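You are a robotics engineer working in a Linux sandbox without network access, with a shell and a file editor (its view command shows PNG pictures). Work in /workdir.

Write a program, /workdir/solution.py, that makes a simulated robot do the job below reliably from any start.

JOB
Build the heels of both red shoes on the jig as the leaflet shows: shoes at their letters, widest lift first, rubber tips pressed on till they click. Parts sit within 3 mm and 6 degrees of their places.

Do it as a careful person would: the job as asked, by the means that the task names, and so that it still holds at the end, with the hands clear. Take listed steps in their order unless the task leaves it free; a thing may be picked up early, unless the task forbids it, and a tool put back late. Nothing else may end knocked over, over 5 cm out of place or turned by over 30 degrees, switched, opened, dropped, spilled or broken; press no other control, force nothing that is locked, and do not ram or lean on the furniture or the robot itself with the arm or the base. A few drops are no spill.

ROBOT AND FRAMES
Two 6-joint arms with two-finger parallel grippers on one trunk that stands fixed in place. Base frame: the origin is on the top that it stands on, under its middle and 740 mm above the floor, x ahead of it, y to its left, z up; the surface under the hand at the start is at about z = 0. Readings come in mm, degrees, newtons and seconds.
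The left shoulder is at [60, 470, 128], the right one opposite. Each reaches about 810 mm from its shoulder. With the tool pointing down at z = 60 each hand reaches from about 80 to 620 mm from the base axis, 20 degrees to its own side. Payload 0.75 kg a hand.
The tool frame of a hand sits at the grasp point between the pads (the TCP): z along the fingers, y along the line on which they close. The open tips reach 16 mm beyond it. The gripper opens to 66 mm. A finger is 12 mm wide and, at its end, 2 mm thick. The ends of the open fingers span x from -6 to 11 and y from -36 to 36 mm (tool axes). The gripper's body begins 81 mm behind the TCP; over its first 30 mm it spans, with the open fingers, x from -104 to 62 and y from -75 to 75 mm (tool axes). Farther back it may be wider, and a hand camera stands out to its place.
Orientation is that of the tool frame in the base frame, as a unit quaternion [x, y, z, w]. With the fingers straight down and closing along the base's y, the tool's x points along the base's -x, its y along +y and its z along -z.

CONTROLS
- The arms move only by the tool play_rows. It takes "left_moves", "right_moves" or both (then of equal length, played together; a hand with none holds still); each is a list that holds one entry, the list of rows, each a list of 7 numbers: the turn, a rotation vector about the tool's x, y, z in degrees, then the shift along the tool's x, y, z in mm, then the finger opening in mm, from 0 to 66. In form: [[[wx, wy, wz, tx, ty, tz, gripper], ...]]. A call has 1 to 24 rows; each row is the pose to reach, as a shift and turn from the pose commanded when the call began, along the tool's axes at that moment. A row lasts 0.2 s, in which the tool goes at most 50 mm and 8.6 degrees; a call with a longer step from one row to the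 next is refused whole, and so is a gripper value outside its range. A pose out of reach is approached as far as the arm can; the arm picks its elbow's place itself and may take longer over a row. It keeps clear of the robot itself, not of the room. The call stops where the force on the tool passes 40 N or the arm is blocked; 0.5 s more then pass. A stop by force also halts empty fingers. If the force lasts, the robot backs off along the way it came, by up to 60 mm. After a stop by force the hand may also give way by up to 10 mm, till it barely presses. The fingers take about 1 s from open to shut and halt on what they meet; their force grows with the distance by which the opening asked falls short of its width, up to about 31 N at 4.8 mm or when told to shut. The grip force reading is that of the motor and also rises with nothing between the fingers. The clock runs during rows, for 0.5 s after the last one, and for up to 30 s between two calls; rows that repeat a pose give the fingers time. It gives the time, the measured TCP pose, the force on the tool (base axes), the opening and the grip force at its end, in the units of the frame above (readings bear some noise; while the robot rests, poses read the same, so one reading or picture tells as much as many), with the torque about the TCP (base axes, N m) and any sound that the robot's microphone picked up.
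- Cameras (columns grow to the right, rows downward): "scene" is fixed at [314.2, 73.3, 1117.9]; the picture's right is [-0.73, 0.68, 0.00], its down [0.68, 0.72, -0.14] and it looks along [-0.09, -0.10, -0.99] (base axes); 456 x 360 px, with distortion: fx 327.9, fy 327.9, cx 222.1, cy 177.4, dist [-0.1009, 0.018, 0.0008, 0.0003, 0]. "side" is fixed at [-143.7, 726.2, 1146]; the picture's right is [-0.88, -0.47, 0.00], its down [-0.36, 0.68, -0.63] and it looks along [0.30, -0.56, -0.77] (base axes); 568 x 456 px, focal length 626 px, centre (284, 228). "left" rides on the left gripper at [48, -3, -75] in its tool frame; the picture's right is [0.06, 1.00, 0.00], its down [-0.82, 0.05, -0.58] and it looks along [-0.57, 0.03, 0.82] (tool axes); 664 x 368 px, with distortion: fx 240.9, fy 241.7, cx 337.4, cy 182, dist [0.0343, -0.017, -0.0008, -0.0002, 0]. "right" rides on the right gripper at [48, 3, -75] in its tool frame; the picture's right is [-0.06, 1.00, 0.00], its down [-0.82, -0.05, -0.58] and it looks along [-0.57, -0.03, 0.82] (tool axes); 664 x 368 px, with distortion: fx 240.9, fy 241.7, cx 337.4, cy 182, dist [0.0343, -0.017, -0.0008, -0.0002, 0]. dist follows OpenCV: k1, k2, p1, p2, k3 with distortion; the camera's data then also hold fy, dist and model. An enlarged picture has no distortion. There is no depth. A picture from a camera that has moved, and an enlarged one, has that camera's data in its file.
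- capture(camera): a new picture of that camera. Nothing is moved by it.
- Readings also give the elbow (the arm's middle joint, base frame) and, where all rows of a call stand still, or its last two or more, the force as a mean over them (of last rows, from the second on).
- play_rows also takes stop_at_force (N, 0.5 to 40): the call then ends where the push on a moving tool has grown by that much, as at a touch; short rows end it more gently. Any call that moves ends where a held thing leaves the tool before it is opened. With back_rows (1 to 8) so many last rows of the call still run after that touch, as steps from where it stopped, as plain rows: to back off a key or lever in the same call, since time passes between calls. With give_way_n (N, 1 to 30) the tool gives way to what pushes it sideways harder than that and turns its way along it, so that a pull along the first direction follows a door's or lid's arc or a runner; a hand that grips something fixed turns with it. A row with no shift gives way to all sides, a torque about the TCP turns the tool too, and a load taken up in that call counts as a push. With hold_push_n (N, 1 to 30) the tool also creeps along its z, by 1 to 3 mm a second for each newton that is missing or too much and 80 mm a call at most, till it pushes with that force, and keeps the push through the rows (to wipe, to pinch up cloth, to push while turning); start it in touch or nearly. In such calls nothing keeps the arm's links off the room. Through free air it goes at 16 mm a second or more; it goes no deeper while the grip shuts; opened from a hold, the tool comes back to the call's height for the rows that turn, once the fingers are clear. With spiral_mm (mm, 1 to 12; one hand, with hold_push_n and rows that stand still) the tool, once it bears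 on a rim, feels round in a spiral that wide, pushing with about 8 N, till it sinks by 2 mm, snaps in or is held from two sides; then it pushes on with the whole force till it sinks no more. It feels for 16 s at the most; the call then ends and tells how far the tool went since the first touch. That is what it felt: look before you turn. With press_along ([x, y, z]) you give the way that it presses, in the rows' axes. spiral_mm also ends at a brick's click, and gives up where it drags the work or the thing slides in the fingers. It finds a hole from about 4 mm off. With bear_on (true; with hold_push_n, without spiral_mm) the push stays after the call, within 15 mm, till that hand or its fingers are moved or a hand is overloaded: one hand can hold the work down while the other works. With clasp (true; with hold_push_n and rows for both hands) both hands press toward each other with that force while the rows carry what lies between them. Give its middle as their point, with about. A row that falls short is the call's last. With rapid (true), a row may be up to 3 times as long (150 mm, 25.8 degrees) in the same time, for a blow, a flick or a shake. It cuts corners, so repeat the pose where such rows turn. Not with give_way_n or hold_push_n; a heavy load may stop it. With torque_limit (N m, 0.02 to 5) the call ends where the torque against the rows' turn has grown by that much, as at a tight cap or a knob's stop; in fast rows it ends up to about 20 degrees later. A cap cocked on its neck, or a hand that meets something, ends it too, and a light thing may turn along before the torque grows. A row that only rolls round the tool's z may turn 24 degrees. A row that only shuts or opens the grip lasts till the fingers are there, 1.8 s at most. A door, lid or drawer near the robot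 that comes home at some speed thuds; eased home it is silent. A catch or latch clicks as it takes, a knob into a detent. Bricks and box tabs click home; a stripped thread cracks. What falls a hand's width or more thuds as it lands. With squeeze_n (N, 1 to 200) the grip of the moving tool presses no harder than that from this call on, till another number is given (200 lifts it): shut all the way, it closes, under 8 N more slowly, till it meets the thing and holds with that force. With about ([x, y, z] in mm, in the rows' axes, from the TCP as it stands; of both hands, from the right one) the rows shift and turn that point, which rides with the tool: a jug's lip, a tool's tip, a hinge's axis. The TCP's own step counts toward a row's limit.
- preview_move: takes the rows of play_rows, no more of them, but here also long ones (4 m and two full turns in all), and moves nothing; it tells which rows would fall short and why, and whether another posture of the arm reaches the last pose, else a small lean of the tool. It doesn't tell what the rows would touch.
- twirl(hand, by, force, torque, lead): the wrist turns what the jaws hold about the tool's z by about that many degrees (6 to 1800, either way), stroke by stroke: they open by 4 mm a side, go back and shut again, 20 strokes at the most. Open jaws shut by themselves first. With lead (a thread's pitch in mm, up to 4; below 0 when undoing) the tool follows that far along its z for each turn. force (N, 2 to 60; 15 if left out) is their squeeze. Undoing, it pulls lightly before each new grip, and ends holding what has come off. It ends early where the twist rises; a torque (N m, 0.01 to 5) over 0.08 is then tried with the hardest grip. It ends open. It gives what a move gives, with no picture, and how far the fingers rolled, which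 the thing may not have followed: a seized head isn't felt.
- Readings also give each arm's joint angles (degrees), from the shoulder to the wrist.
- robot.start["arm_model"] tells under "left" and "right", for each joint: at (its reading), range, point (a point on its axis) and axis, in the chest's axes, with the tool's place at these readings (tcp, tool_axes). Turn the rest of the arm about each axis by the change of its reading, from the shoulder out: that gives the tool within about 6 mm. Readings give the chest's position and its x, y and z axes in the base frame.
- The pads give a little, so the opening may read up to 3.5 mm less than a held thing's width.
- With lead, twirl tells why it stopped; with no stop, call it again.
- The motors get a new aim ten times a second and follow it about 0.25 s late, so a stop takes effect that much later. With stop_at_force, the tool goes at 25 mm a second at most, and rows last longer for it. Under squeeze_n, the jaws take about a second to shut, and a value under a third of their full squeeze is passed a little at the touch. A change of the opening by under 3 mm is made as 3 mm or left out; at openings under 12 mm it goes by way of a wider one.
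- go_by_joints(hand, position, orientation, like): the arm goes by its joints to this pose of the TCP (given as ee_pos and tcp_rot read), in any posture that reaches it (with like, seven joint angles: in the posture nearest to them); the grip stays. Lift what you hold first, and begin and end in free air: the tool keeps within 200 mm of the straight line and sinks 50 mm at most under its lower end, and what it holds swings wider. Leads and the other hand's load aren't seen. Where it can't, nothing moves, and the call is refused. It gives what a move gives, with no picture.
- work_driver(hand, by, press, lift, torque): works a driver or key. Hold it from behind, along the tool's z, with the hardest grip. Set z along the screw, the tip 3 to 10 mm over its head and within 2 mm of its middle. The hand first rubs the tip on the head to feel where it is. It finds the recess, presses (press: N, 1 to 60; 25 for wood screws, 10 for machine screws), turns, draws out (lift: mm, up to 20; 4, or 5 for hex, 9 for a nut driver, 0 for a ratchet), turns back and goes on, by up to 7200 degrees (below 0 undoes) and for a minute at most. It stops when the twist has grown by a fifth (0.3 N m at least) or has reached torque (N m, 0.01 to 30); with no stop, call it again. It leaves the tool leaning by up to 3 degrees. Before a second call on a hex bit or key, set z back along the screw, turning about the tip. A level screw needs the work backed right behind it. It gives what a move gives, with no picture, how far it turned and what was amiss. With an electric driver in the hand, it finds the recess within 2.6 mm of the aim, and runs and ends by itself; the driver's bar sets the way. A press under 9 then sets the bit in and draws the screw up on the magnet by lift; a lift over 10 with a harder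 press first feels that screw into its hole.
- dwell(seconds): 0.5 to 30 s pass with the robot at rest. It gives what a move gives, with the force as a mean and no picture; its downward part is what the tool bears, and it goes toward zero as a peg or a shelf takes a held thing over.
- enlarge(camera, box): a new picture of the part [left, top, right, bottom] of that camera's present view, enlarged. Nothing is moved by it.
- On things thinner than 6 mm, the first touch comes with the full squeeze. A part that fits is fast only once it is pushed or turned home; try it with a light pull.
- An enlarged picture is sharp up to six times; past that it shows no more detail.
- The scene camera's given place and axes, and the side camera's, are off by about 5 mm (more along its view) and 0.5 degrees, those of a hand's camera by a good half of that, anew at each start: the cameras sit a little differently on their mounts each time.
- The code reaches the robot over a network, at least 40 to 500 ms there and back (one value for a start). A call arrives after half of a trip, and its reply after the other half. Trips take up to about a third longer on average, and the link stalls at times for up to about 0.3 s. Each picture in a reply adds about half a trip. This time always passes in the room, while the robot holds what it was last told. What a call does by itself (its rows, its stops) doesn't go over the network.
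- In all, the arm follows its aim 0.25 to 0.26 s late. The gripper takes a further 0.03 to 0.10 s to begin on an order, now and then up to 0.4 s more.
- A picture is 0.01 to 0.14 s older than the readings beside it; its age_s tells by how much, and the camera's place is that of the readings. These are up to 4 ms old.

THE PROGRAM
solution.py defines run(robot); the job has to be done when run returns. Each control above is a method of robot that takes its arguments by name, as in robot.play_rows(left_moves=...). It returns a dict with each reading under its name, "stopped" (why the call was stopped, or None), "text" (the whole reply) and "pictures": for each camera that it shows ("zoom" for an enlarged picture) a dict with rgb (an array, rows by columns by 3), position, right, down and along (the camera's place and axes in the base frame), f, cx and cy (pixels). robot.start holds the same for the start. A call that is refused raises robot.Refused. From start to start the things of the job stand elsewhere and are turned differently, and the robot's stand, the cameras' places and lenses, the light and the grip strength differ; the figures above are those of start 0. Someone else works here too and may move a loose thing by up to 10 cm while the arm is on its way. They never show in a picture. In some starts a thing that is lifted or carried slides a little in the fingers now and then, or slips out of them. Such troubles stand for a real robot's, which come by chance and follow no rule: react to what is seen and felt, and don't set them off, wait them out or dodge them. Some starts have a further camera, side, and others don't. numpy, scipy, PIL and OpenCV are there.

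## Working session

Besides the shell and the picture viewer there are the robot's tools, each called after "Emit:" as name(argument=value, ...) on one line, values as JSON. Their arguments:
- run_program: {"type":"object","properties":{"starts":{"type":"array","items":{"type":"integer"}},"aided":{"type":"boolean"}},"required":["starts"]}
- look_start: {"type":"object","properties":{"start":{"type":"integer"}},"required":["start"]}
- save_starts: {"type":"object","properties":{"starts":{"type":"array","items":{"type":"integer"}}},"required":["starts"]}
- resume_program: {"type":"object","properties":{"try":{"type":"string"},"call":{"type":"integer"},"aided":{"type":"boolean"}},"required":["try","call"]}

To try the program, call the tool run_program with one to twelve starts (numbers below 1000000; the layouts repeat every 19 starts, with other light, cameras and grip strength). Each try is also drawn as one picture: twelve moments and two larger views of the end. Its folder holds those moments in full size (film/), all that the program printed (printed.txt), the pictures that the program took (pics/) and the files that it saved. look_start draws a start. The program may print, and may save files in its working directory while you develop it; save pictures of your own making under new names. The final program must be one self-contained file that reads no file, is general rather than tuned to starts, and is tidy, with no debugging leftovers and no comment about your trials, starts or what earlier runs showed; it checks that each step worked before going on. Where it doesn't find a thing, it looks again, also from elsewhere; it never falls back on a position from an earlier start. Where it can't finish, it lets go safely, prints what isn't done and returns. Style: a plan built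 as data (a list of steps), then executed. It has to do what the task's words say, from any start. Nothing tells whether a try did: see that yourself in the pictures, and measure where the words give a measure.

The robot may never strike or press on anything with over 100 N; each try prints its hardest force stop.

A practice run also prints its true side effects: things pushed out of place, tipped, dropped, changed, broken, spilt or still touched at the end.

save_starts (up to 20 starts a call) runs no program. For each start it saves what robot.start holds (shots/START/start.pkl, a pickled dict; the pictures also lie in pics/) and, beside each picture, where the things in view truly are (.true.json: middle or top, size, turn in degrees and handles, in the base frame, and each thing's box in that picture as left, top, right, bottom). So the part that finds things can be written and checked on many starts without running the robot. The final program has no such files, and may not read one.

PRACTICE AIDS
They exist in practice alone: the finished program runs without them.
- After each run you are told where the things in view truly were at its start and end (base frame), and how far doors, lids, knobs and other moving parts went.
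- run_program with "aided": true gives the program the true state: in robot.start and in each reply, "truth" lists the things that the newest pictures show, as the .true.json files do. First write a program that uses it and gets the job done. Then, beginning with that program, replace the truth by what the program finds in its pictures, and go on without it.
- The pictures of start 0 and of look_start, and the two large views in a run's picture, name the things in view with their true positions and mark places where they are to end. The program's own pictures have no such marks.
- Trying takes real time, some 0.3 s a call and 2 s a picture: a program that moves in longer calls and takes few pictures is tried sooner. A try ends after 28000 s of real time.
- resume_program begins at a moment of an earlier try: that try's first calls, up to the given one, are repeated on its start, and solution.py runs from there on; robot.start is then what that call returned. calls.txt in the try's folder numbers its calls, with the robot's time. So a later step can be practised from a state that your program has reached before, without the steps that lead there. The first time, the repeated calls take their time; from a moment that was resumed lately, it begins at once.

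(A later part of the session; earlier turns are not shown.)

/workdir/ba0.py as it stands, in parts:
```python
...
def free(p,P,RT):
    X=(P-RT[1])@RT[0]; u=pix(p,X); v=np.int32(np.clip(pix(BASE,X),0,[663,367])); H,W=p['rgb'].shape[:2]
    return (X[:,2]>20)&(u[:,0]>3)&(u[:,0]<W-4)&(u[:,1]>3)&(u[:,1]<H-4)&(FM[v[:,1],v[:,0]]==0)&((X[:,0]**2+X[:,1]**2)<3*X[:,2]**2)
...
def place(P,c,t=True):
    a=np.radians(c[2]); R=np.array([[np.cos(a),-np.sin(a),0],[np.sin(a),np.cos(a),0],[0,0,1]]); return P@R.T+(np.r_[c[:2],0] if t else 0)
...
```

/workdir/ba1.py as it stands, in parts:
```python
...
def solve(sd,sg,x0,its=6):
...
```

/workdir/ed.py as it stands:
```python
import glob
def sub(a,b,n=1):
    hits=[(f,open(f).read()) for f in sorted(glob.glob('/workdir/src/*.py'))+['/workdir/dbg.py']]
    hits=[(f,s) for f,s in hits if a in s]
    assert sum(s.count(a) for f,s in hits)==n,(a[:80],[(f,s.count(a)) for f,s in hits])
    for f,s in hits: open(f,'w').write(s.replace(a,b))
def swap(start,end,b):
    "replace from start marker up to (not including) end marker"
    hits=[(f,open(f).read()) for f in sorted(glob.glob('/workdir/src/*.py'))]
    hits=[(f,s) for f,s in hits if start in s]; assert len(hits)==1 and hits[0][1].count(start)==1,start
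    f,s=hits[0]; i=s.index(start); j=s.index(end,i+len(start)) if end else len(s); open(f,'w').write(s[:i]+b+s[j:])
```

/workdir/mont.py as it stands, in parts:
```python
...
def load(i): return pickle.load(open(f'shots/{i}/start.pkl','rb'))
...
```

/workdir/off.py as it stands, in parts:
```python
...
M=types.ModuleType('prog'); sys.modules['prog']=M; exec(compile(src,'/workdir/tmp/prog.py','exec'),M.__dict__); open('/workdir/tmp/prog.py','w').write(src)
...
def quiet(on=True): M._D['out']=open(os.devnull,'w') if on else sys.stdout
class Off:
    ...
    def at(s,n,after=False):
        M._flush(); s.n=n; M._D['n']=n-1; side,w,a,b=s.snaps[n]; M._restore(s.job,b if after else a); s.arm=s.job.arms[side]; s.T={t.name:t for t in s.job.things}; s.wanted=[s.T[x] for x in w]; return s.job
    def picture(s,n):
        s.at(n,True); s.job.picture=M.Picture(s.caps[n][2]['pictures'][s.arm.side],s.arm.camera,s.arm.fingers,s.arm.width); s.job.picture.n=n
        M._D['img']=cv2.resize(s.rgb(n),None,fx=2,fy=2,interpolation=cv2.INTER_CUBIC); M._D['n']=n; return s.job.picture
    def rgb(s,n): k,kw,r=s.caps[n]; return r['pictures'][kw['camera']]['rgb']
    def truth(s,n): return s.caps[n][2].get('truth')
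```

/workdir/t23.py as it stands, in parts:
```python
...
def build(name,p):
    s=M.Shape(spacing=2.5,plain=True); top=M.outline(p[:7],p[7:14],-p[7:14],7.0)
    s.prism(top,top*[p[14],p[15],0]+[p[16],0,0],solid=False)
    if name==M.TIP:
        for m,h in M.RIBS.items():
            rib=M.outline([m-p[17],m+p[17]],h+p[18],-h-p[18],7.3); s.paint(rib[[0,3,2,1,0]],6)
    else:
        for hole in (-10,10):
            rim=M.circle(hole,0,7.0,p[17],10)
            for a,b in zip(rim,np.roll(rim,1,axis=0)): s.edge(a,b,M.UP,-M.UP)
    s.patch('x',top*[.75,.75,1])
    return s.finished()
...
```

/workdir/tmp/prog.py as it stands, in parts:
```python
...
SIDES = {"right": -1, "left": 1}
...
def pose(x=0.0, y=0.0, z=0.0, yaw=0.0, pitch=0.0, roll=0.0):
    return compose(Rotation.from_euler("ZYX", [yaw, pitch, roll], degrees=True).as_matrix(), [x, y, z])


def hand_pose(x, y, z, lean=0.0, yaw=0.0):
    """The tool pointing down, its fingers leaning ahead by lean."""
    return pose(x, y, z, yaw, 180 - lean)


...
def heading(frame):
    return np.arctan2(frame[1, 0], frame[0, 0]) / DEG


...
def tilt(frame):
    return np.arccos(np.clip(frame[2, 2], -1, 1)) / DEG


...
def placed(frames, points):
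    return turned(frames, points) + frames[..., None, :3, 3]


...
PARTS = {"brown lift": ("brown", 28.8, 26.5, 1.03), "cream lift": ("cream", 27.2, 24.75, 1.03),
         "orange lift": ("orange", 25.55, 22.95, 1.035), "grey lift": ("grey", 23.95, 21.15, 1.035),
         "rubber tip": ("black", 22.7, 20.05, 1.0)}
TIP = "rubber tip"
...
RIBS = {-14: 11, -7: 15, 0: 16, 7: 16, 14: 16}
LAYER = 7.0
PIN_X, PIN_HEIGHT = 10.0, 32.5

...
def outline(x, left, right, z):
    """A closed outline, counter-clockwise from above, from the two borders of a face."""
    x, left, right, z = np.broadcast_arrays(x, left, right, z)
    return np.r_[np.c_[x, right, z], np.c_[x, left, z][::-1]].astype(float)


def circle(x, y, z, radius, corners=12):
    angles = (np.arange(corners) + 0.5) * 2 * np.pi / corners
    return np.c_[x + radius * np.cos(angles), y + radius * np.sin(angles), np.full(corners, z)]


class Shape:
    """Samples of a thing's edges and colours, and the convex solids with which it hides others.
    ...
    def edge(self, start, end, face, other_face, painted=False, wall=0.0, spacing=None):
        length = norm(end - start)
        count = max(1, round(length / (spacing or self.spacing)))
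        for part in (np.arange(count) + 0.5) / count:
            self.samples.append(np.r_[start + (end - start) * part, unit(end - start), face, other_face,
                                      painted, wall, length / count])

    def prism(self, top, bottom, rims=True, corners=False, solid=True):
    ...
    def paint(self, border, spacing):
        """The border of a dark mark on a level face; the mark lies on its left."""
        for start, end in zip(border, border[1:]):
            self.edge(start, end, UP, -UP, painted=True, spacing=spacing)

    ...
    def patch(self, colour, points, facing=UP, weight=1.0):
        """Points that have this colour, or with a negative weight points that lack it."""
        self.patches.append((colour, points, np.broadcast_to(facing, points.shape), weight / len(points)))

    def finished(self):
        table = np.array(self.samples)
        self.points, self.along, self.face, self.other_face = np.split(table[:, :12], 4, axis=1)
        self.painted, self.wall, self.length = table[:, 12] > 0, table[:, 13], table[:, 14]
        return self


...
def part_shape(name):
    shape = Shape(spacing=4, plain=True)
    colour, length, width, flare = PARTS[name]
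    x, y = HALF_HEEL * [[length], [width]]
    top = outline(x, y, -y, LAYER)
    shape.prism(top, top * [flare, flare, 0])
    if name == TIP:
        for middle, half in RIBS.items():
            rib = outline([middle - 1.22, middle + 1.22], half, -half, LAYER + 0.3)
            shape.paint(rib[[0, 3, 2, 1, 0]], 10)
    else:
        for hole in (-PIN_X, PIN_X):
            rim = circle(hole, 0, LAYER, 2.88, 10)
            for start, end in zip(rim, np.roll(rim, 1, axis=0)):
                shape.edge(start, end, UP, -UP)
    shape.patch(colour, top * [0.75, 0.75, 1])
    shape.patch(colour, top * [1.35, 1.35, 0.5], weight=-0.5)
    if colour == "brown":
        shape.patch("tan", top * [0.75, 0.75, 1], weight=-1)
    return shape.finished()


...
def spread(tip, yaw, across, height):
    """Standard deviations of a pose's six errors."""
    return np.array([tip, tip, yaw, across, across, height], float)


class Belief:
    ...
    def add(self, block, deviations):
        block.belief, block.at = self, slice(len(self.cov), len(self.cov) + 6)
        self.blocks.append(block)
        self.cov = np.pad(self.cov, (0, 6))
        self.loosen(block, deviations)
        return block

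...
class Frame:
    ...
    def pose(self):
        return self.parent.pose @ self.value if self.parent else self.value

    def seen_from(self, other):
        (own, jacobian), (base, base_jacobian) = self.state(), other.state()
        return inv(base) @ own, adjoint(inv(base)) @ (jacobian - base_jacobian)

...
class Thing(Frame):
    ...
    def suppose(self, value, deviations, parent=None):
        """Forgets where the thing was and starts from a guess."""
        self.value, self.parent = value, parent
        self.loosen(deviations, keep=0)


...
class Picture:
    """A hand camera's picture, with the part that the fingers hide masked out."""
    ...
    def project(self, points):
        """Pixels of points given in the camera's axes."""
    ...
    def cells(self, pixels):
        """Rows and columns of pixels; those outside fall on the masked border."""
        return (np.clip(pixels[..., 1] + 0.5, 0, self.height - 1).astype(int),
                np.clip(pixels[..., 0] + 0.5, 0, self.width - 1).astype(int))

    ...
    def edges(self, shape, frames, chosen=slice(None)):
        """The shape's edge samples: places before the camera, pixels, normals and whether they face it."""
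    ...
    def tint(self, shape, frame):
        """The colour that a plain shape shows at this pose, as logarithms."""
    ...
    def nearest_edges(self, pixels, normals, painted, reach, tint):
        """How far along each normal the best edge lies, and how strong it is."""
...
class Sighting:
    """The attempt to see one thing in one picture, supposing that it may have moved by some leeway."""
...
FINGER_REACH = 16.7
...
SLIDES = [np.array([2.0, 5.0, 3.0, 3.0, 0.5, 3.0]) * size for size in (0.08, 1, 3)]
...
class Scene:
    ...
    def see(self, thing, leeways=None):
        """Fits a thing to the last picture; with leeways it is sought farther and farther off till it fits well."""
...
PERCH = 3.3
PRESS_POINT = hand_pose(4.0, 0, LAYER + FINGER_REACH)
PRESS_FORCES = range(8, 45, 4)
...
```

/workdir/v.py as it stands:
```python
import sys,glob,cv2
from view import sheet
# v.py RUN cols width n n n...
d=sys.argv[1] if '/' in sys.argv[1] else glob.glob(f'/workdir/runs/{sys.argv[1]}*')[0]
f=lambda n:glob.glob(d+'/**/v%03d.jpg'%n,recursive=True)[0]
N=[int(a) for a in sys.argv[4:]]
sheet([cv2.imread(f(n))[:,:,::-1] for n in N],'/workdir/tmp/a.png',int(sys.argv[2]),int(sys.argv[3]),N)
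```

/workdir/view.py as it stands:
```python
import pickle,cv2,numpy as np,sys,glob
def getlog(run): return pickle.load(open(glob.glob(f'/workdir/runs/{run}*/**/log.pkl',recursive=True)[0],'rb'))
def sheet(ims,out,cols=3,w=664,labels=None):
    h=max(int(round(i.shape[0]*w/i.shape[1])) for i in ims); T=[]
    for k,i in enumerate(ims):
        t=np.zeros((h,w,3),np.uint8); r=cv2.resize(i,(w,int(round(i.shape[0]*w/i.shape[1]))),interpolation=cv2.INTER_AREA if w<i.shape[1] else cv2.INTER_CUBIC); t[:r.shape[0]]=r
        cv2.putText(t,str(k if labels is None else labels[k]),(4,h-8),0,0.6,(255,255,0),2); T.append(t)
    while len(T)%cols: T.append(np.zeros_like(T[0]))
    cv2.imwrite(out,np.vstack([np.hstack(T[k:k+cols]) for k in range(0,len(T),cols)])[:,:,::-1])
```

```bash
cd /workdir && cat > t34.py <<'E'
"believed height of parts on their blocks, relative to the board, just before the grip"
from off import *
quiet(); np.set_printoptions(precision=1,suppress=True,linewidth=200)
for d in sorted(sum((glob.glob(f'/workdir/runs/{r}*') for r in sys.argv[1:]),[])):
    O=Off(d[14:]); last={}
    for n,(side,w,a,b) in O.snaps.items():
        O.at(n,True); j=O.job
        for t in O.wanted:
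            if not t.landmark and t.parent is None and t.pose[2,3]<30: last[t.name]=((M.inv(j.boards[side].pose)@t.pose)[2,3],M.tilt(O.arm.pose@M.pose(pitch=180)))
    print(d[14:],*['| %s lean%2.0f '%(s,last.get(s+' brown lift',(0,0))[1])+' '.join('%.1f'%last.get(s+' '+k,(0,))[0] for k in M.PARTS) for s in M.SIDES])
E
python t34.py 017 018 019; python v.py 019_start11 2 900 103 104 110 122
```

```text
017_start0 | right lean 1 16.7 16.4 16.8 17.6 20.0 | left lean 0 16.3 16.3 18.1 15.9 18.2
017_start1 | right lean 0 17.0 0.0 0.0 0.0 0.0 | left lean 0 0.0 0.0 0.0 0.0 0.0
017_start4 | right lean 0 16.2 0.0 0.0 0.0 0.0 | left lean 0 17.5 0.0 0.0 0.0 0.0
017_start6 | right lean 1 16.3 15.5 16.8 18.3 18.0 | left lean 0 17.8 16.4 15.8 15.8 0.0
017_start7 | right lean 0 15.4 15.5 0.0 0.0 0.0 | left lean 0 16.7 0.0 0.0 0.0 0.0
017_start8 | right lean 0 16.8 0.0 0.0 0.0 0.0 | left lean 1 18.0 0.0 0.0 0.0 0.0
018_start10 | right lean 0 16.7 16.5 16.8 18.4 19.3 | left lean 1 17.6 16.4 15.7 15.7 16.8
018_start11 | right lean 1 16.3 16.5 16.6 0.0 0.0 | left lean 0 15.9 16.8 0.0 0.0 0.0
018_start12 | right lean 0 15.4 15.5 16.6 14.3 18.3 | left lean 0 16.4 16.8 14.8 15.3 17.2
018_start13 | right lean 0 16.7 16.3 16.8 18.4 19.2 | left lean 0 16.9 14.9 13.7 15.0 17.5
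018_start14 | right lean 0 15.6 15.5 16.6 0.0 0.0 | left lean 0 15.2 0.0 0.0 0.0 0.0
018_start15 | right lean 0 16.4 15.8 16.8 18.5 19.3 | left lean 0 16.4 16.7 16.9 16.8 17.8
018_start7 | right lean 0 15.9 16.0 16.5 15.1 17.9 | left lean 0 16.8 17.3 15.4 15.7 16.8
018_start9 | right lean 1 15.8 15.7 16.7 17.5 18.5 | left lean 0 16.5 15.4 18.3 16.4 16.9
019_start11 | right lean20 16.3 16.0 16.5 15.5 18.2 | left lean 0 15.7 16.7 17.3 15.9 0.0
019_start14 | right lean20 16.0 16.1 16.7 16.9 18.4 | left lean 0 15.5 17.0 15.1 14.6 15.8
019_start17 | right lean 0 16.2 15.9 16.9 17.9 19.7 | left lean 0 17.1 15.6 16.9 17.9 17.9
019_start2 | right lean19 16.5 15.6 16.6 0.0 0.0 | left lean 0 17.6 16.8 0.0 0.0 0.0
019_start5 | right lean20 16.3 15.9 16.8 17.8 18.7 | left lean 0 18.2 16.8 17.8 17.1 0.0
019_start6 | right lean19 15.9 15.7 16.6 18.2 18.1 | left lean 0 17.7 16.2 15.5 16.9 17.1
```

View /workdir/tmp/a.png

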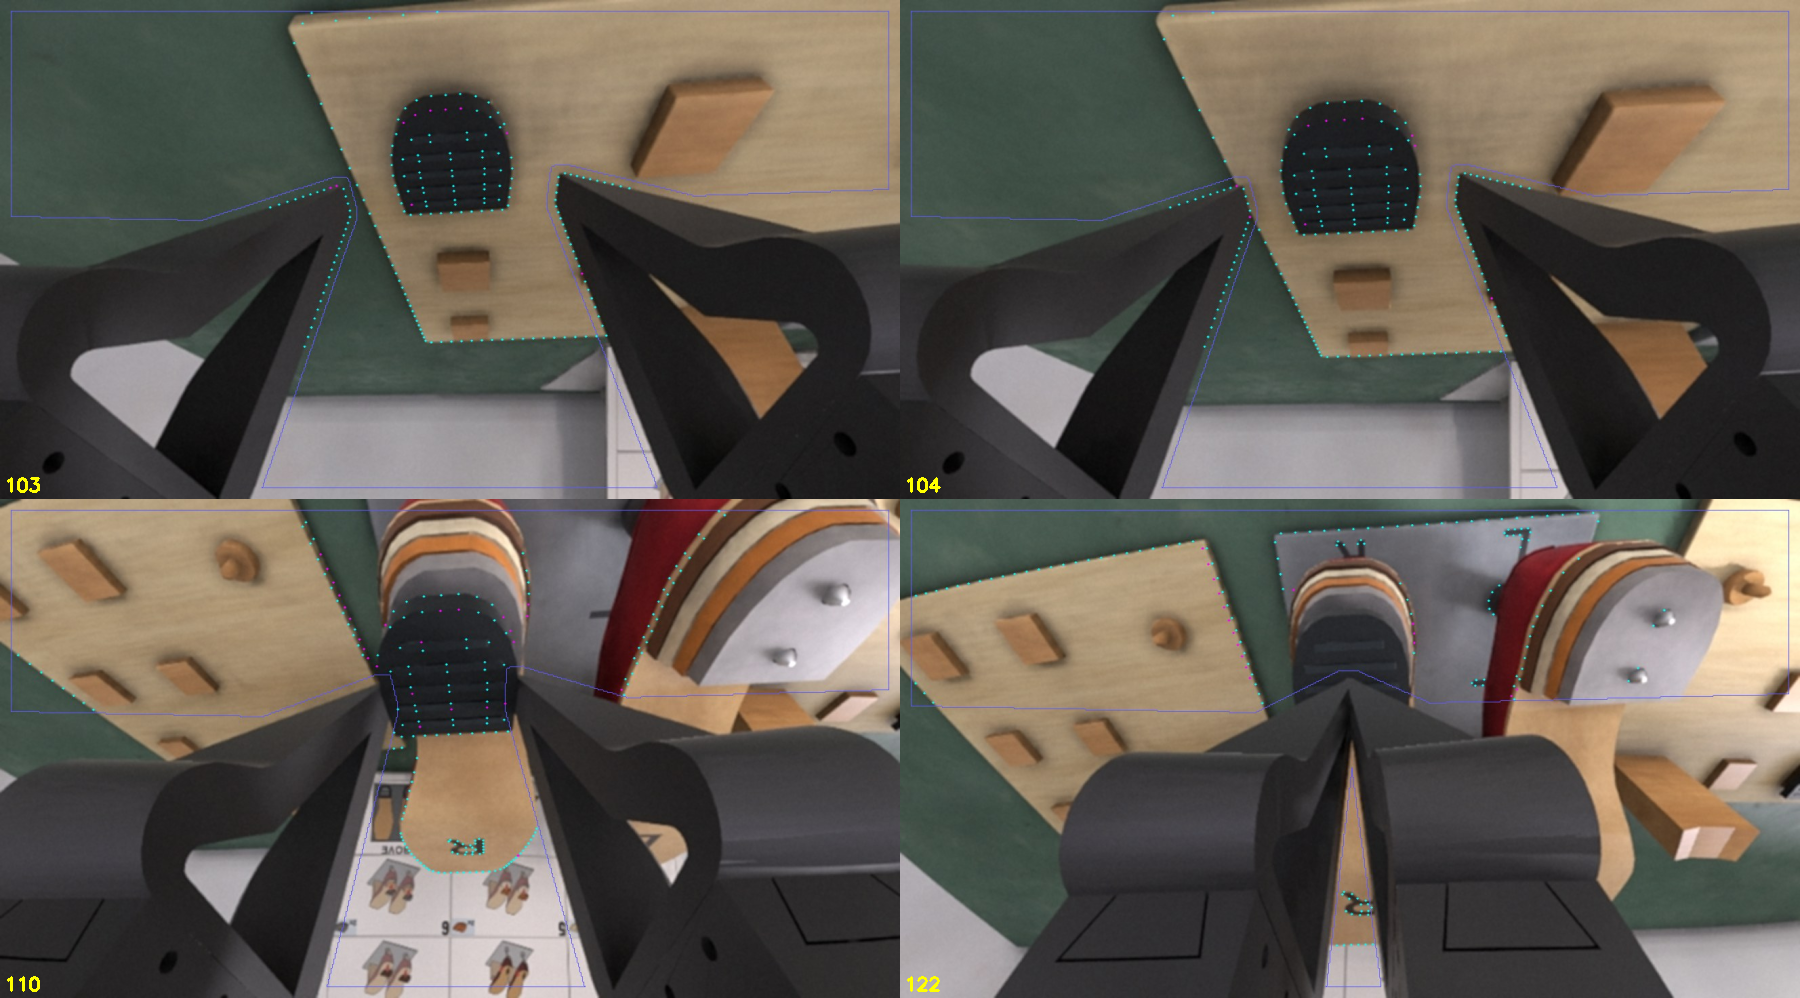

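```bash
cd /workdir && cat > t35.py <<'E'
"held parts near the heel: believed minus true offset from the final place"
from off import *
quiet(); np.set_printoptions(precision=1,suppress=True,linewidth=200)
for d in sorted(sum((glob.glob(f'/workdir/runs/{r}*') for r in sys.argv[1:]),[])):
    O=Off(d[14:]); E={}; jy=None
    for n,(side,w,a,b) in O.snaps.items():
        if b['arms'][side][4] is None or 'shoe' in b['arms'][side][4]: continue
        O.at(n,True); j=O.job; p=O.arm.load; T=O.truth(n) or []
        rel=M.inv(j.shoes[side].pose@p.place[1])@p.pose
        if np.linalg.norm(rel[:2,3])>5: continue
        c=p.pose[:3,3]; near=lambda nm,c:min([t for t in T if nm in t['name']],key=lambda t:np.linalg.norm(np.array(t['centre'])-c),default=None)
        k=p.name.split(' ',1)[1]; t=near(k.split()[0],c); jig=near('jig',c)
        if t is None or jig is None: continue
        L=list(M.PARTS).index(k); seat=np.array([244.7,jig['centre'][1]+M.SIDES[side]*52.2,115.3+7*L+.4*(L==4)])
        E.setdefault((side,k),[]).append(rel[:3,3]-(t['centre']-seat))
    for s in M.SIDES:
        print('%-12s'%d[14:],s[0],'y%3.0f'%j.jig.pose[1,3],*['%4.1f %4.1f %4.1f |'%tuple(np.mean(E[s,k],0)) if (s,k) in E else ' '*15+'|' for k in M.PARTS])
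E
python t35.py 018 019 | sort -k2,2 -k3,3 -s; python - <<'E'
import glob,json
S=set()
for f in glob.glob('/workdir/shots/*/pics/*.true.json')+glob.glob('/workdir/shots/*/*.true.json'):
    J=json.load(open(f)); J=J if isinstance(J,list) else J.get('things',J)
    for t in J:
        if 'lift' in t['name'] or 'tip' in t['name']: S.add((t['name'],tuple(t['size'])))
print(sorted(S))
E
```

```text
018_start7   l y 73  0.7 -0.1  0.7 |  0.8 -0.3  0.4 |  0.6 -0.0  0.6 |  0.3 -0.1  0.8 | -0.6 -0.2  2.3 |
018_start9   l y 28  0.4  0.3  0.2 |  0.1  0.3  0.3 |  0.0  0.1  0.1 | -0.0 -0.3  0.4 | -0.6 -0.1  0.9 |
019_start2   l y 78  0.2  0.2  0.1 | -0.2  0.1  0.8 |                |                |                |
019_start5   l y 73 -0.1  0.4  0.4 |  0.3  0.3  0.5 | -0.3  0.4  0.5 |  0.1 -0.4  1.2 |                |
019_start6   l y 67  0.2  0.6  0.2 | -0.1  0.6  0.1 | -0.6  0.4  0.6 | -0.4  0.6  0.6 | -0.6  0.3  0.4 |
018_start7   r y 73  0.2 -0.6 -0.2 |  0.0 -0.5 -0.2 | -0.3 -0.4 -0.4 | -0.1  0.0 -0.2 | -0.8  0.2  1.2 |
018_start9   r y 28  0.1 -0.5 -0.1 | -0.3 -0.5  0.0 | -0.2 -0.5 -0.1 | -0.6 -0.2  0.6 | -0.9 -0.4  0.2 |
019_start2   r y 78  0.4 -1.0  0.0 | -0.3  0.1  0.6 |                |                |                |
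019_start5   r y 73  0.2 -0.5  0.0 | -0.4 -0.5  0.4 | -0.3 -0.8  0.6 | -0.2  1.1  1.0 | -3.7  0.7  3.2 |
019_start6   r y 67  0.3 -0.7  0.0 | -0.2 -0.8  0.1 |  0.0 -0.7 -0.3 | -0.8 -1.0  0.0 | -1.4 -0.1  0.7 |
018_start11  l y 75  0.2  0.4  0.3 | -0.3  0.2  0.2 |                |                |                |
018_start12  l y 71  0.1  0.4 -0.1 |  0.1  0.1  0.1 | -0.1 -0.4 -0.0 |  0.0  0.1  0.2 | -0.6 -0.5  1.5 |
018_start13  l y 22  0.3  0.9 -0.3 | -0.2  0.7  0.3 | -0.5  0.6  0.6 | -0.4  0.9  0.8 | -0.1  1.0 -0.2 |
018_start14  l y 79  0.4 -0.2 -0.7 |  0.2 -0.5  0.3 |                |                |                |
018_start15  l y 23  0.2  0.2  0.2 |  0.0  0.2  0.5 | -0.4 -0.2  0.6 | -0.5  0.4  0.4 | -0.8 -0.1  1.8 |
019_start11  l y 76  0.3  0.5  0.7 | -0.0  0.8  0.3 | -0.3  0.1  0.7 | -0.5 -0.0  0.9 |                |
019_start14  l y 78  0.2  0.3 -0.1 | -0.3  0.3  0.9 | -0.3 -0.1  0.0 | -0.2  0.2  0.2 | -0.6  0.2  1.2 |
019_start17  l y-23  0.2 -0.2  0.2 | -0.0 -0.5  0.8 | -0.2 -0.8  0.3 | -0.3 -0.4  0.5 | -0.0 -0.1  0.1 |
018_start10  l y-25  0.2  0.3 -0.2 |  0.3  0.2  0.1 | -0.0  0.3  0.1 | -0.8  0.2  0.2 | -0.3  0.6  0.3 |
018_start11  r y 75  0.2 -0.4  0.1 | -0.3 -0.2  0.5 | -0.5 -1.2 -0.9 |                |                |
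018_start12  r y 71  0.1 -0.4 -0.1 |  0.1 -0.6 -0.0 | -0.1 -0.4 -0.1 | -0.6 -0.6  0.4 | -1.1 -0.2  1.4 |
018_start13  r y 22  0.1 -0.6  0.3 | -0.0 -0.5  0.2 | -0.1 -0.1  0.4 | -0.4 -0.1  0.6 |  0.0 -0.2 -0.2 |
018_start14  r y 79  0.4 -0.8 -0.1 | -0.1 -0.2  0.1 | -0.4 -0.3 -5.4 |                |                |
018_start15  r y 23  0.0  0.0  0.6 | -0.1 -0.1  0.5 | -0.2 -0.2  0.3 | -0.5  0.0  0.6 | -0.7 -0.2  1.3 |
019_start11  r y 76  0.2 -1.3  0.2 | -0.5 -0.8  0.4 | -0.2 -0.6 -0.3 | -0.8 -0.9  0.3 | -2.5  0.6  2.3 |
019_start14  r y 78  0.0 -0.6 -0.0 | -0.8 -0.6  1.0 | -0.6 -0.7  0.3 | -0.8 -0.6  0.6 | -1.7 -1.0  1.5 |
019_start17  r y-23  0.2  0.3 -0.1 | -0.2 -0.1  0.1 | -0.3  0.3  0.6 | -0.8  0.3  0.4 | -0.1 -0.1 -0.2 |
018_start10  r y-25  0.3 -0.5 -0.0 | -0.4 -0.5  0.5 | -0.3 -0.2  0.5 | -0.7 -0.2  0.3 | -0.9 -0.6 -0.4 |
[('brown heel lift', (56.0, 55.0, 7.0)), ('cream heel lift', (53.0, 51.0, 7.0)), ('grey heel lift', (46.0, 44.0, 7.0)), ('orange heel lift', (50.0, 47.0, 7.0)), ('rubber heel tip', (43.0, 40.0, 8.0))]
```

```bash
cd /workdir && cat > t36.py <<'E'
"zoom on a part, brightened, with model edges"
from off import *
quiet(); out=[]
for spec in sys.argv[1:]:
    run,n,name=spec.split(':'); n=int(n); O=Off(run); P=O.picture(n); t=O.job.parts[O.arm.side,name]
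    fr=M.inv(P.camera.pose)@t.pose; pts,px,nn,f=P.edges(t.shape,fr); c=px.mean(0); k=5; h=75
    A=np.float32([[k,0,-k*(c[0]-h)],[0,k,-k*(c[1]-h)]])
    im=cv2.warpAffine(O.rgb(n),A,(2*h*k,2*h*k),flags=cv2.INTER_CUBIC); im=np.uint8(255*np.clip((im/255.-.04)*2.2,0,1)**.7)
    for u in px[f]: cv2.circle(im,tuple(np.int32((A[:,:2]@u+A[:,2])*16)),24,(255,0,0),-1,cv2.LINE_AA,4)
    out.append(im)
while len(out)%2: out.append(out[0]*0)
cv2.imwrite('tmp/a.png',np.vstack([np.hstack(out[i:i+2]) for i in range(0,len(out),2)])[:,:,::-1])
E
python t36.py "019_start5:111:rubber tip" "019_start5:115:rubber tip" "019_start17:106:rubber tip" "019_start17:109:rubber tip"; grep -n -A1 "^PIC 1[01][0-9]" runs/019_start17/trace.txt | grep -B1 tip | cut -c1-150 | head -20
```

```text
546:PIC 107 right call 295 tool [ 269.1 -403.2   86.6] ypr[ 0.2 -0.2  0.8] cpu 114
547-    + right rubber tip n73 sup0.99 sur3 col0.77 in room [ 258.8 -407.4   19.1] ypr[ 0.8  0.1 -0.1] sd [0.8 0.6 0.3 1.4 1.  0.7]
--
549:PIC 108 right call 297 tool [ 269.8 -408.    53.2] ypr[ 0.7  0.4 -0.1] cpu 115
550-    + right rubber tip n73 sup1.00 sur1 col0.75 in room [ 258.8 -407.3   19. ] ypr[0.7 0.2 0.1] sd [0.6 0.4 0.2 1.4 1.  0.6]
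--
553:PIC 109 right call 299 tool [ 269.7 -408.3   34.9] ypr[0.7 0.2 0.1] cpu 115
554-    + right rubber tip n77 sup0.96 sur2 col0.75 in room [ 258.8 -407.3   18.9] ypr[0.7 0.3 0.4] sd [0.4 0.3 0.2 1.4 1.  0.6]
--
557:PIC 110 right call 302 tool [ 269.1 -408.3   68.2] ypr[ 0.6 -0.  -0. ] cpu 116
558-    + right rubber tip n63 sup0.87 sur10 col0.71 in hand [ -9.1   0.2 -17.2] ypr[ 0.3 -2.4  1.5] sd [0.8 0.4 0.5 0.4 0.4 0.6]
--
560:PIC 111 right call 305 tool [261.1 -72.9 179.3] ypr[-0.2  1.5 -2.2] cpu 116
561-    + right rubber tip n62 sup0.90 sur2 col0.57 in hand [ -8.8   0.2 -17.4] ypr[ 0.4 -2.8  1.4] sd [0.6 0.4 0.4 0.4 0.4 0.6]
--
564:PIC 112 right call 307 tool [263.4 -75.6 166. ] ypr[-0.2  2.6 -1.5] cpu 117
565-    + right rubber tip n66 sup0.89 sur11 col0.52 in hand [ -9.2   0.1 -16.6] ypr[ 0.2 -2.1  0.8] sd [0.5 0.4 0.3 0.4 0.4 0.6]
--
569:PIC 113 right call 309 tool [263.7 -74.3 158.7] ypr[-0.2  2.4 -1. ] cpu 118
570-    + right rubber tip n65 sup0.98 sur10 col0.53 in hand [ -9.7   0.1 -15.7] ypr[ 0.1 -1.2  0.7] sd [0.5 0.3 0.3 0.4 0.4 0.6]
```

View /workdir/tmp/a.png

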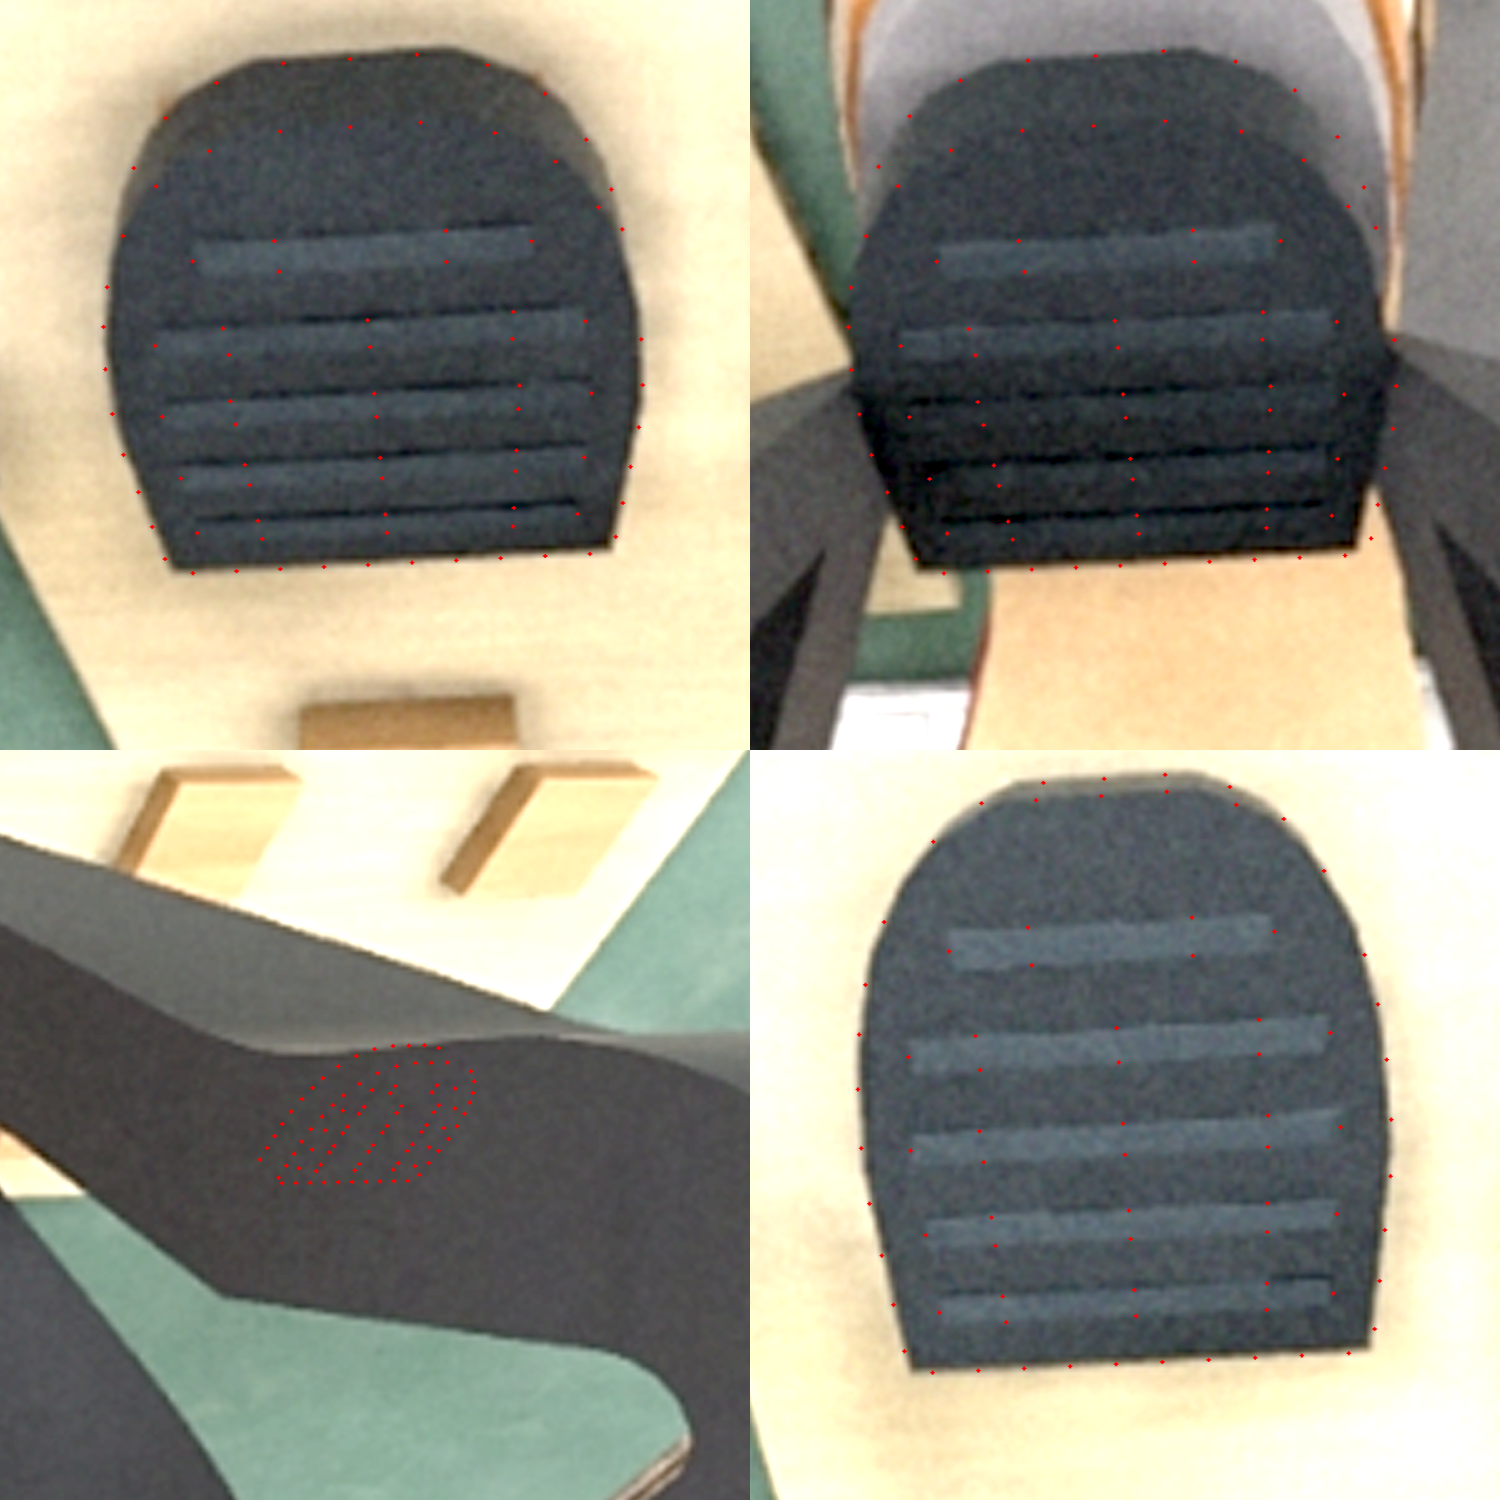

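```bash
cd /workdir && cat > t37.py <<'E'
"collect pictures of parts at rest (block or seated) with camera poses -> tmp/partpics.pkl"
from off import *
quiet(); out=[]
for d in sorted(sum((glob.glob(f'/workdir/runs/{r}*') for r in sys.argv[1:]),[])):
    O=Off(d[14:])
    for n,(side,w,a,b) in O.snaps.items():
        if w!=[side+' rubber tip'] or b['arms'][side][4]: continue
        P=O.picture(n); j=O.job; t=O.wanted[0]
        if t.pose[2,3]>22 or t.pose[2,3]<13 or not t.found: continue
        B=j.boards[side].pose
        out.append(dict(run=d[14:],n=n,side=side,data=O.caps[n][2]['pictures'][side],cam=M.inv(B)@P.camera.pose,free=P.free,part=M.inv(B)@t.pose,sd=np.sqrt(np.diag(j.boards[side].seen_from(P.camera)[1]@j.belief.cov@j.boards[side].seen_from(P.camera)[1].T))))
pickle.dump(out,open('tmp/partpics.pkl','wb')); print(len(out))
E
python t37.py 017 018 019
cat > t38.py <<'E'
from off import *
from scipy.optimize import least_squares
np.set_printoptions(precision=2,suppress=True,linewidth=200)
D=pickle.load(open('tmp/partpics.pkl','rb'))
names='back front width flare height ribz ribw pitch shift riblen'.split(); th0=np.array([22.7,19.98,20.05,1.0,7,7.3,1.22,7,0,0])
def shape(th,counts=None):
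    back,front,width,flare,h,rz,rw,pitch,shift,rl=th
    s=M.Shape(4,True); edge=s.edge; it=iter(counts or []); cs=[]
    def e(a,b,*r,**k):
        c=next(it) if counts else max(1,round(np.linalg.norm(b-a)/(k.get('spacing') or 4))); cs.append(c); k['spacing']=np.linalg.norm(b-a)/c; edge(a,b,*r,**k)
    s.edge=e
    x,y=M.HALF_HEEL*[[back],[width]]; x[-1]=front; top=M.outline(x,y,-y,h); s.prism(top,top*[flare,flare,0]); s.nrim=len(s.samples)
    for i,half in enumerate(M.RIBS.values()):
        m=(i-2)*pitch+shift; s.paint(M.outline([m-rw,m+rw],half+rl,-half-rl,rz)[[0,3,2,1,0]],10)
    s.patch('black',top*[.75,.75,1]); s.finished(); s.cs=cs; return s
class Cam:
    def __init__(s,p): s.pose=p
for d in D:
    P=M.Picture(d['data'],Cam(d['cam']),Cam(d['cam']),66); P.free=d['free']; d['P']=P
    c=d['cam'][:3,3]; p=d['part'][:3,3]; q=c+(p-c)*(c[2]-16.2)/(c[2]-p[2]); d['u']=np.r_[q[:2],16.2,M.heading(d['part']),0,0]
S0=shape(th0); th=th0.copy()
def frame(d,u): return M.inv(d['cam'])@M.pose(*u)
for it in range(5):
    S=shape(th,S0.cs); Sk=[shape(th+1e-3*np.eye(len(th))[k],S0.cs) for k in range(len(th))]
    A=np.diag(1/np.array([1,1,1,.05,1,1,1,1,1,1])**2); b=-A@(th-th0); rms=[]; keep=[]
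    for d in D:
        P=d['P']; F=frame(d,d['u']); pts,px,nn,f=P.edges(S,F); sh=np.flatnonzero(f&(P.free[P.cells(px)]>0))
        off,con=P.nearest_edges(px[sh],nn[sh],S.painted[sh],3 if it<2 else 1.5,P.tint(S,F))
        w=(con>P.faint*.7)/(.3**2+(.6*P.faint/(con+1e-6))**2)/(1+off**2/(2 if it<2 else .5))/4
        J=np.array([((P.project(M.placed(F,k.points[sh]))-px[sh])*nn[sh]).sum(1)/1e-3 for k in Sk]).T
        K=np.array([((P.project(M.placed(frame(d,d['u']+1e-3*e),S.points[sh]))-px[sh])*nn[sh]).sum(1)/1e-3 for e in np.eye(6)]).T
        pr=np.diag([1e-2,1e-2,1/.8**2,1e-2,1/.4**2,1/.4**2]); u0=d['u']-[*d['u'][:2],16.2,d['u'][3],0,0]
        Hi=np.linalg.inv(K.T@(K*w[:,None])+pr); C=J.T@(K*w[:,None]); g=K.T@(w*off)-pr@u0
        A+=J.T@(J*w[:,None])-C@Hi@C.T; b+=J.T@(w*off)-C@Hi@g; keep.append((Hi,C,g)); rms.append(np.median(abs(off)))
    st=np.linalg.solve(A,b); th=th+st
    for d,(Hi,C,g) in zip(D,keep): d['u']=d['u']+Hi@(g-C.T@st)
    print(it,np.mean(rms).round(3),dict(zip(names,th.round(2).tolist())))
print(np.sqrt(np.diag(np.linalg.inv(A))))
for d in D: d['lean']=M.tilt(d['cam']@M.pose(pitch=180))
for lo,hi in ((0,45),(45,90)):
    z=np.array([d['u'][2:] for d in D if lo<d['lean']<hi]); print(len(z),z.mean(0),z.std(0))
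E
python t38.py
```

```text
75/workdir/tmp/prog.py:505: RuntimeWarning: invalid value encountered in cast
  corners = np.int32([(border, shoulder[1] - 40), shoulder, *tip, foot, (border, foot[1])])
Traceback (most recent call last):
  File "/workdir/t38.py", line 19, in <module>
    P=M.Picture(d['data'],Cam(d['cam']),Cam(d['cam']),66); P.free=d['free']; d['P']=P
  File "/workdir/tmp/prog.py", line 505, in __init__
    corners = np.int32([(border, shoulder[1] - 40), shoulder, *tip, foot, (border, foot[1])])
OverflowError: Python integer -2407975980 out of bounds for int32
```

```bash
cd /workdir && sed -i "s/Cam(d\['cam'\]),Cam(d\['cam'\]),66/Cam(d['cam']),Cam(d['cam']@M.pose(0,0,100)),66/" t38.py && python t38.py
```

```text
0 0.689 {'back': 22.77, 'front': 20.76, 'width': 20.33, 'flare': 0.99, 'height': 7.07, 'ribz': 8.19, 'ribw': 1.2, 'pitch': 7.04, 'shift': 0.16, 'riblen': 0.01}
1 0.222 {'back': 22.94, 'front': 20.53, 'width': 20.26, 'flare': 0.99, 'height': 7.51, 'ribz': 8.57, 'ribw': 1.2, 'pitch': 7.02, 'shift': 0.03, 'riblen': -0.04}
2 0.188 {'back': 23.09, 'front': 20.39, 'width': 20.26, 'flare': 0.99, 'height': 7.49, 'ribz': 8.5, 'ribw': 1.2, 'pitch': 7.02, 'shift': -0.08, 'riblen': -0.04}
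3 0.167 {'back': 23.14, 'front': 20.36, 'width': 20.26, 'flare': 0.99, 'height': 7.43, 'ribz': 8.44, 'ribw': 1.2, 'pitch': 7.03, 'shift': -0.12, 'riblen': -0.04}
4 0.163 {'back': 23.17, 'front': 20.34, 'width': 20.27, 'flare': 0.99, 'height': 7.41, 'ribz': 8.41, 'ribw': 1.2, 'pitch': 7.03, 'shift': -0.14, 'riblen': -0.04}
[0.09 0.08 0.03 0.   0.09 0.09 0.01 0.01 0.09 0.02]
61 [16.19 -0.02 -0.01 -0.02] [0.98 0.12 0.16 0.06]
14 [16.43 -0.16  0.01 -0.05] [0.4  0.14 0.09 0.07]
```

```bash
cd /workdir && python - <<'E'
s=open('t37.py').read().replace("w!=[side+' rubber tip'] or","len(w)!=1 or 'lift' not in w[0] or").replace("dict(run=","dict(name=w[0].split(' ',1)[1],run=").replace('partpics','liftpics')
open('t37b.py','w').write(s)
s=open('t38.py').read().replace("D=pickle.load(open('tmp/partpics.pkl','rb'))","NAME=sys.argv[1]; D=[d for d in pickle.load(open('tmp/liftpics.pkl','rb')) if d['name']==NAME]; _,L,W,F=M.PARTS[NAME]")
s=s.replace("'back front width flare height ribz ribw pitch shift riblen'.split(); th0=np.array([22.7,19.98,20.05,1.0,7,7.3,1.22,7,0,0])","'back front width flare height hole'.split(); th0=np.array([L,.88*L,W,F,7,2.88])")
s=s.replace("back,front,width,flare,h,rz,rw,pitch,shift,rl=th","back,front,width,flare,h,r=th").replace("[1,1,1,.05,1,1,1,1,1,1]","[1,1,1,.05,1,1]")
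i=s.index("    for i,half in"); j=s.index("    s.patch(")
s=s[:i]+"    for hole in (-10,10):\n        rim=M.circle(hole,0,h,r,10)\n        for a,b in zip(rim,np.roll(rim,1,0)): s.edge(a,b,M.UP,-M.UP)\n"+s[j:]
s=s.replace("    print(it,","    if it==4: print(NAME,th0,")
open('t38b.py','w').write(s)
E
python t37b.py 018 019; for k in brown cream orange grey; do python t38b.py "$k lift"; done
```

```text
370
brown lift [28.8  25.34 26.5   1.03  7.    2.88] 0.125 {'back': 28.86, 'front': 25.4, 'width': 26.53, 'flare': 1.03, 'height': 6.98, 'hole': 2.89}
[0.02 0.02 0.02 0.   0.05 0.01]
73 [16.39  0.07 -0.02 -0.02] [0.76 0.09 0.1  0.09]
18 [16.09 -0.09  0.06 -0.07] [0.24 0.07 0.06 0.04]
cream lift [27.2  23.94 24.75  1.03  7.    2.88] 0.122 {'back': 27.19, 'front': 23.94, 'width': 24.73, 'flare': 1.03, 'height': 7.03, 'hole': 2.87}
[0.02 0.02 0.02 0.   0.05 0.01]
72 [16.25 -0.01 -0.02  0.01] [0.61 0.15 0.09 0.1 ]
20 [15.79 -0.12  0.16 -0.12] [0.21 0.08 0.06 0.06]
orange lift [25.55 22.48 22.95  1.03  7.    2.88] 0.121 {'back': 25.59, 'front': 22.53, 'width': 22.99, 'flare': 1.03, 'height': 7.01, 'hole': 2.89}
[0.02 0.02 0.01 0.   0.04 0.01]
62 [16.22 -0.04 -0.04  0.01] [0.94 0.12 0.09 0.06]
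56 [16.47 -0.03  0.02 -0.08] [0.09 0.07 0.04 0.04]
grey lift [23.95 21.08 21.15  1.03  7.    2.88] 0.162 {'back': 23.98, 'front': 21.07, 'width': 21.18, 'flare': 1.03, 'height': 7.11, 'hole': 2.88}
[0.03 0.03 0.02 0.   0.08 0.01]
55 [16.33  0.02 -0.01  0.03] [1.12 0.12 0.08 0.05]
14 [16.14  0.02  0.05 -0.01] [1.   0.21 0.12 0.09]
```

```bash
cd /workdir && cat > t39.py <<'E'
"tip at the heel: error of a fit from a loose prior, per picture"
from off import *
quiet(); np.set_printoptions(precision=1,suppress=True,linewidth=200); ALL={}
for d in sorted(sum((glob.glob(f'/workdir/runs/{r}*') for r in sys.argv[1:]),[])):
    O=Off(d[14:]); E={}
    for n,(side,w,a,b) in O.snaps.items():
        O.at(n,True); j=O.job; p=j.parts[side,M.TIP]; T=O.truth(n) or []
        if side+' shoe' not in w and p.name not in w: continue
        rel=M.inv(j.shoes[side].pose@p.place[1])@p.pose
        if np.linalg.norm(rel[:2,3])>6 or not p.found: continue
        c=p.pose[:3,3]; near=lambda nm,c:min([t for t in T if nm in t['name']],key=lambda t:np.linalg.norm(np.array(t['centre'])-c),default=None)
        t=near('tip',c); jig=near('jig',c)
        if t is None or jig is None or t['centre'][2]<100: continue
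        O.picture(n); held=O.arm.load is p
        p.suppose(p.value,M.SLIDES[1] if held else M.spread(3,3,2,3),p.parent); sup=[]
        acc=M.Sighting.accept; M.Sighting.accept=lambda s,f:(sup.append(f.support),acc(s,f)); ok=j.see(p,[M.STILL]); M.Sighting.accept=acc
        if not ok: print('miss',d[14:],n); continue
        rel=M.inv(j.shoes[side].pose@p.place[1])@p.pose
        seat=np.array([244.7,jig['centre'][1]+M.SIDES[side]*52.2,143.7]); e=np.r_[rel[:3,3]-(t['centre']-seat),sup[0]*10]
        E.setdefault((side,held),[]).append(e); ALL.setdefault((M.tilt(O.arm.pose@M.pose(pitch=180))>10,held),[]).append(e)
    for s in M.SIDES:
        if (s,True) in E: print('%-12s'%d[14:],s[0],*['%4.1f %4.1f %4.1f s%.1f |'%tuple(np.mean(E[s,k],0)) if (s,k) in E else '' for k in (True,False)])
for k,v in sorted(ALL.items()): print('lean,held',k,len(v),np.mean(v,0),np.std(v,0))
E
python t39.py 018 019 | tail -4
python - <<'E'
from ed import *
sub('"rubber tip": ("black", 22.7, 20.05, 1.0)}','"rubber tip": ("black", 23.1, 20.27, 0.99)}')
sub('''LAYER = 7.0
''','''# The height of a lift, of a tip, and of a tip with its ribs.
LAYER, TIP_BODY, TREAD = 7.0, 7.4, 8.4
''')
sub("top = outline(x, y, -y, LAYER)","top = outline(x, y, -y, TIP_BODY if name == TIP else LAYER)")
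sub("rib = outline([middle - 1.22, middle + 1.22], half, -half, LAYER + 0.3)","rib = outline([middle - 1.2, middle + 1.2], half, -half, TREAD)")
sub("PRESS_POINT = hand_pose(4.0, 0, LAYER + FINGER_REACH)","PRESS_POINT = hand_pose(4.0, 0, TREAD + FINGER_REACH)")
E
python t39.py 018 019
```

```text
lean,held (np.False_, False) 34 [-0.9 -0.1  2.3  9.4] [0.4 0.3 1.3 0.6]
lean,held (np.False_, True) 61 [-0.6  0.   1.   9.1] [0.8 0.5 1.2 0.6]
lean,held (np.True_, False) 9 [-2.1 -0.1  2.2  8.7] [0.5 0.5 0.7 0.4]
lean,held (np.True_, True) 22 [-2.4  0.2  2.1  7.7] [0.7 0.6 0.8 0.5]
018_start10  r -0.7 -0.7 -1.8 s9.8 | -0.7 -0.2  0.0 s9.8 |
018_start10  l -0.2  0.6 -0.8 s9.6 | -0.1  0.0 -0.4 s9.9 |
018_start12  r -0.7 -0.2 -0.1 s9.2 | -0.5 -0.2  0.1 s9.7 |
018_start12  l  0.3 -0.2 -0.9 s9.0 | -0.5 -0.3  0.7 s8.9 |
018_start13  r  0.0  0.0 -1.2 s9.3 | -0.7 -0.1  0.5 s9.4 |
018_start13  l -0.1  0.9 -1.2 s9.1 | -0.7  0.3  0.6 s9.8 |
018_start15  r  0.1  0.1 -1.0 s9.6 | -0.5 -0.0  0.2 s9.6 |
018_start15  l -0.1 -0.0 -0.6 s9.6 | -0.5  0.1  0.2 s9.7 |
018_start7   r  0.0 -0.3 -1.1 s8.8 | -0.7 -0.3  0.1 s9.2 |
018_start7   l -0.0  0.1  0.2 s8.9 | -0.5 -0.4  1.5 s9.5 |
018_start9   r -0.7 -0.5 -1.2 s8.5 | -0.6  0.1 -0.2 s8.5 |
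018_start9   l -0.1 -0.1 -0.9 s9.9 | -0.4  0.1  0.1 s9.8 |
019_start11  r -0.9  0.3 -0.2 s8.4 | -0.7  0.4 -0.1 s8.9 |
019_start14  r -0.3 -1.1 -0.5 s7.5 | -0.7 -0.5  0.4 s8.6 |
019_start14  l -0.2  0.3 -0.3 s8.8 | -0.5 -0.0  0.6 s8.9 |
019_start17  r -0.1 -0.2 -1.3 s9.6 | -0.9 -0.1  0.4 s10.0 |
019_start17  l -0.1 -0.0 -0.8 s9.7 | -0.5  0.0  0.6 s9.8 |
019_start5   r -1.8  0.1  0.8 s8.1 | -2.0  0.2  1.1 s9.3 |
019_start6   r  0.3 -0.6 -1.6 s7.8 | -0.5 -0.4 -0.5 s9.1 |
019_start6   l -0.6  0.4 -0.6 s9.4 | -0.8 -0.2  0.8 s10.0 |
lean,held (np.False_, False) 34 [-0.6 -0.1  0.4  9.5] [0.4 0.3 1.2 0.5]
lean,held (np.False_, True) 61 [-0.2  0.  -0.8  9.3] [0.7 0.5 1.1 0.5]
lean,held (np.True_, False) 9 [-0.8  0.1 -0.2  8.9] [0.5 0.5 0.7 0.4]
lean,held (np.True_, True) 22 [-0.7 -0.1 -0.4  8.1] [0.8 0.6 0.8 0.5]
```

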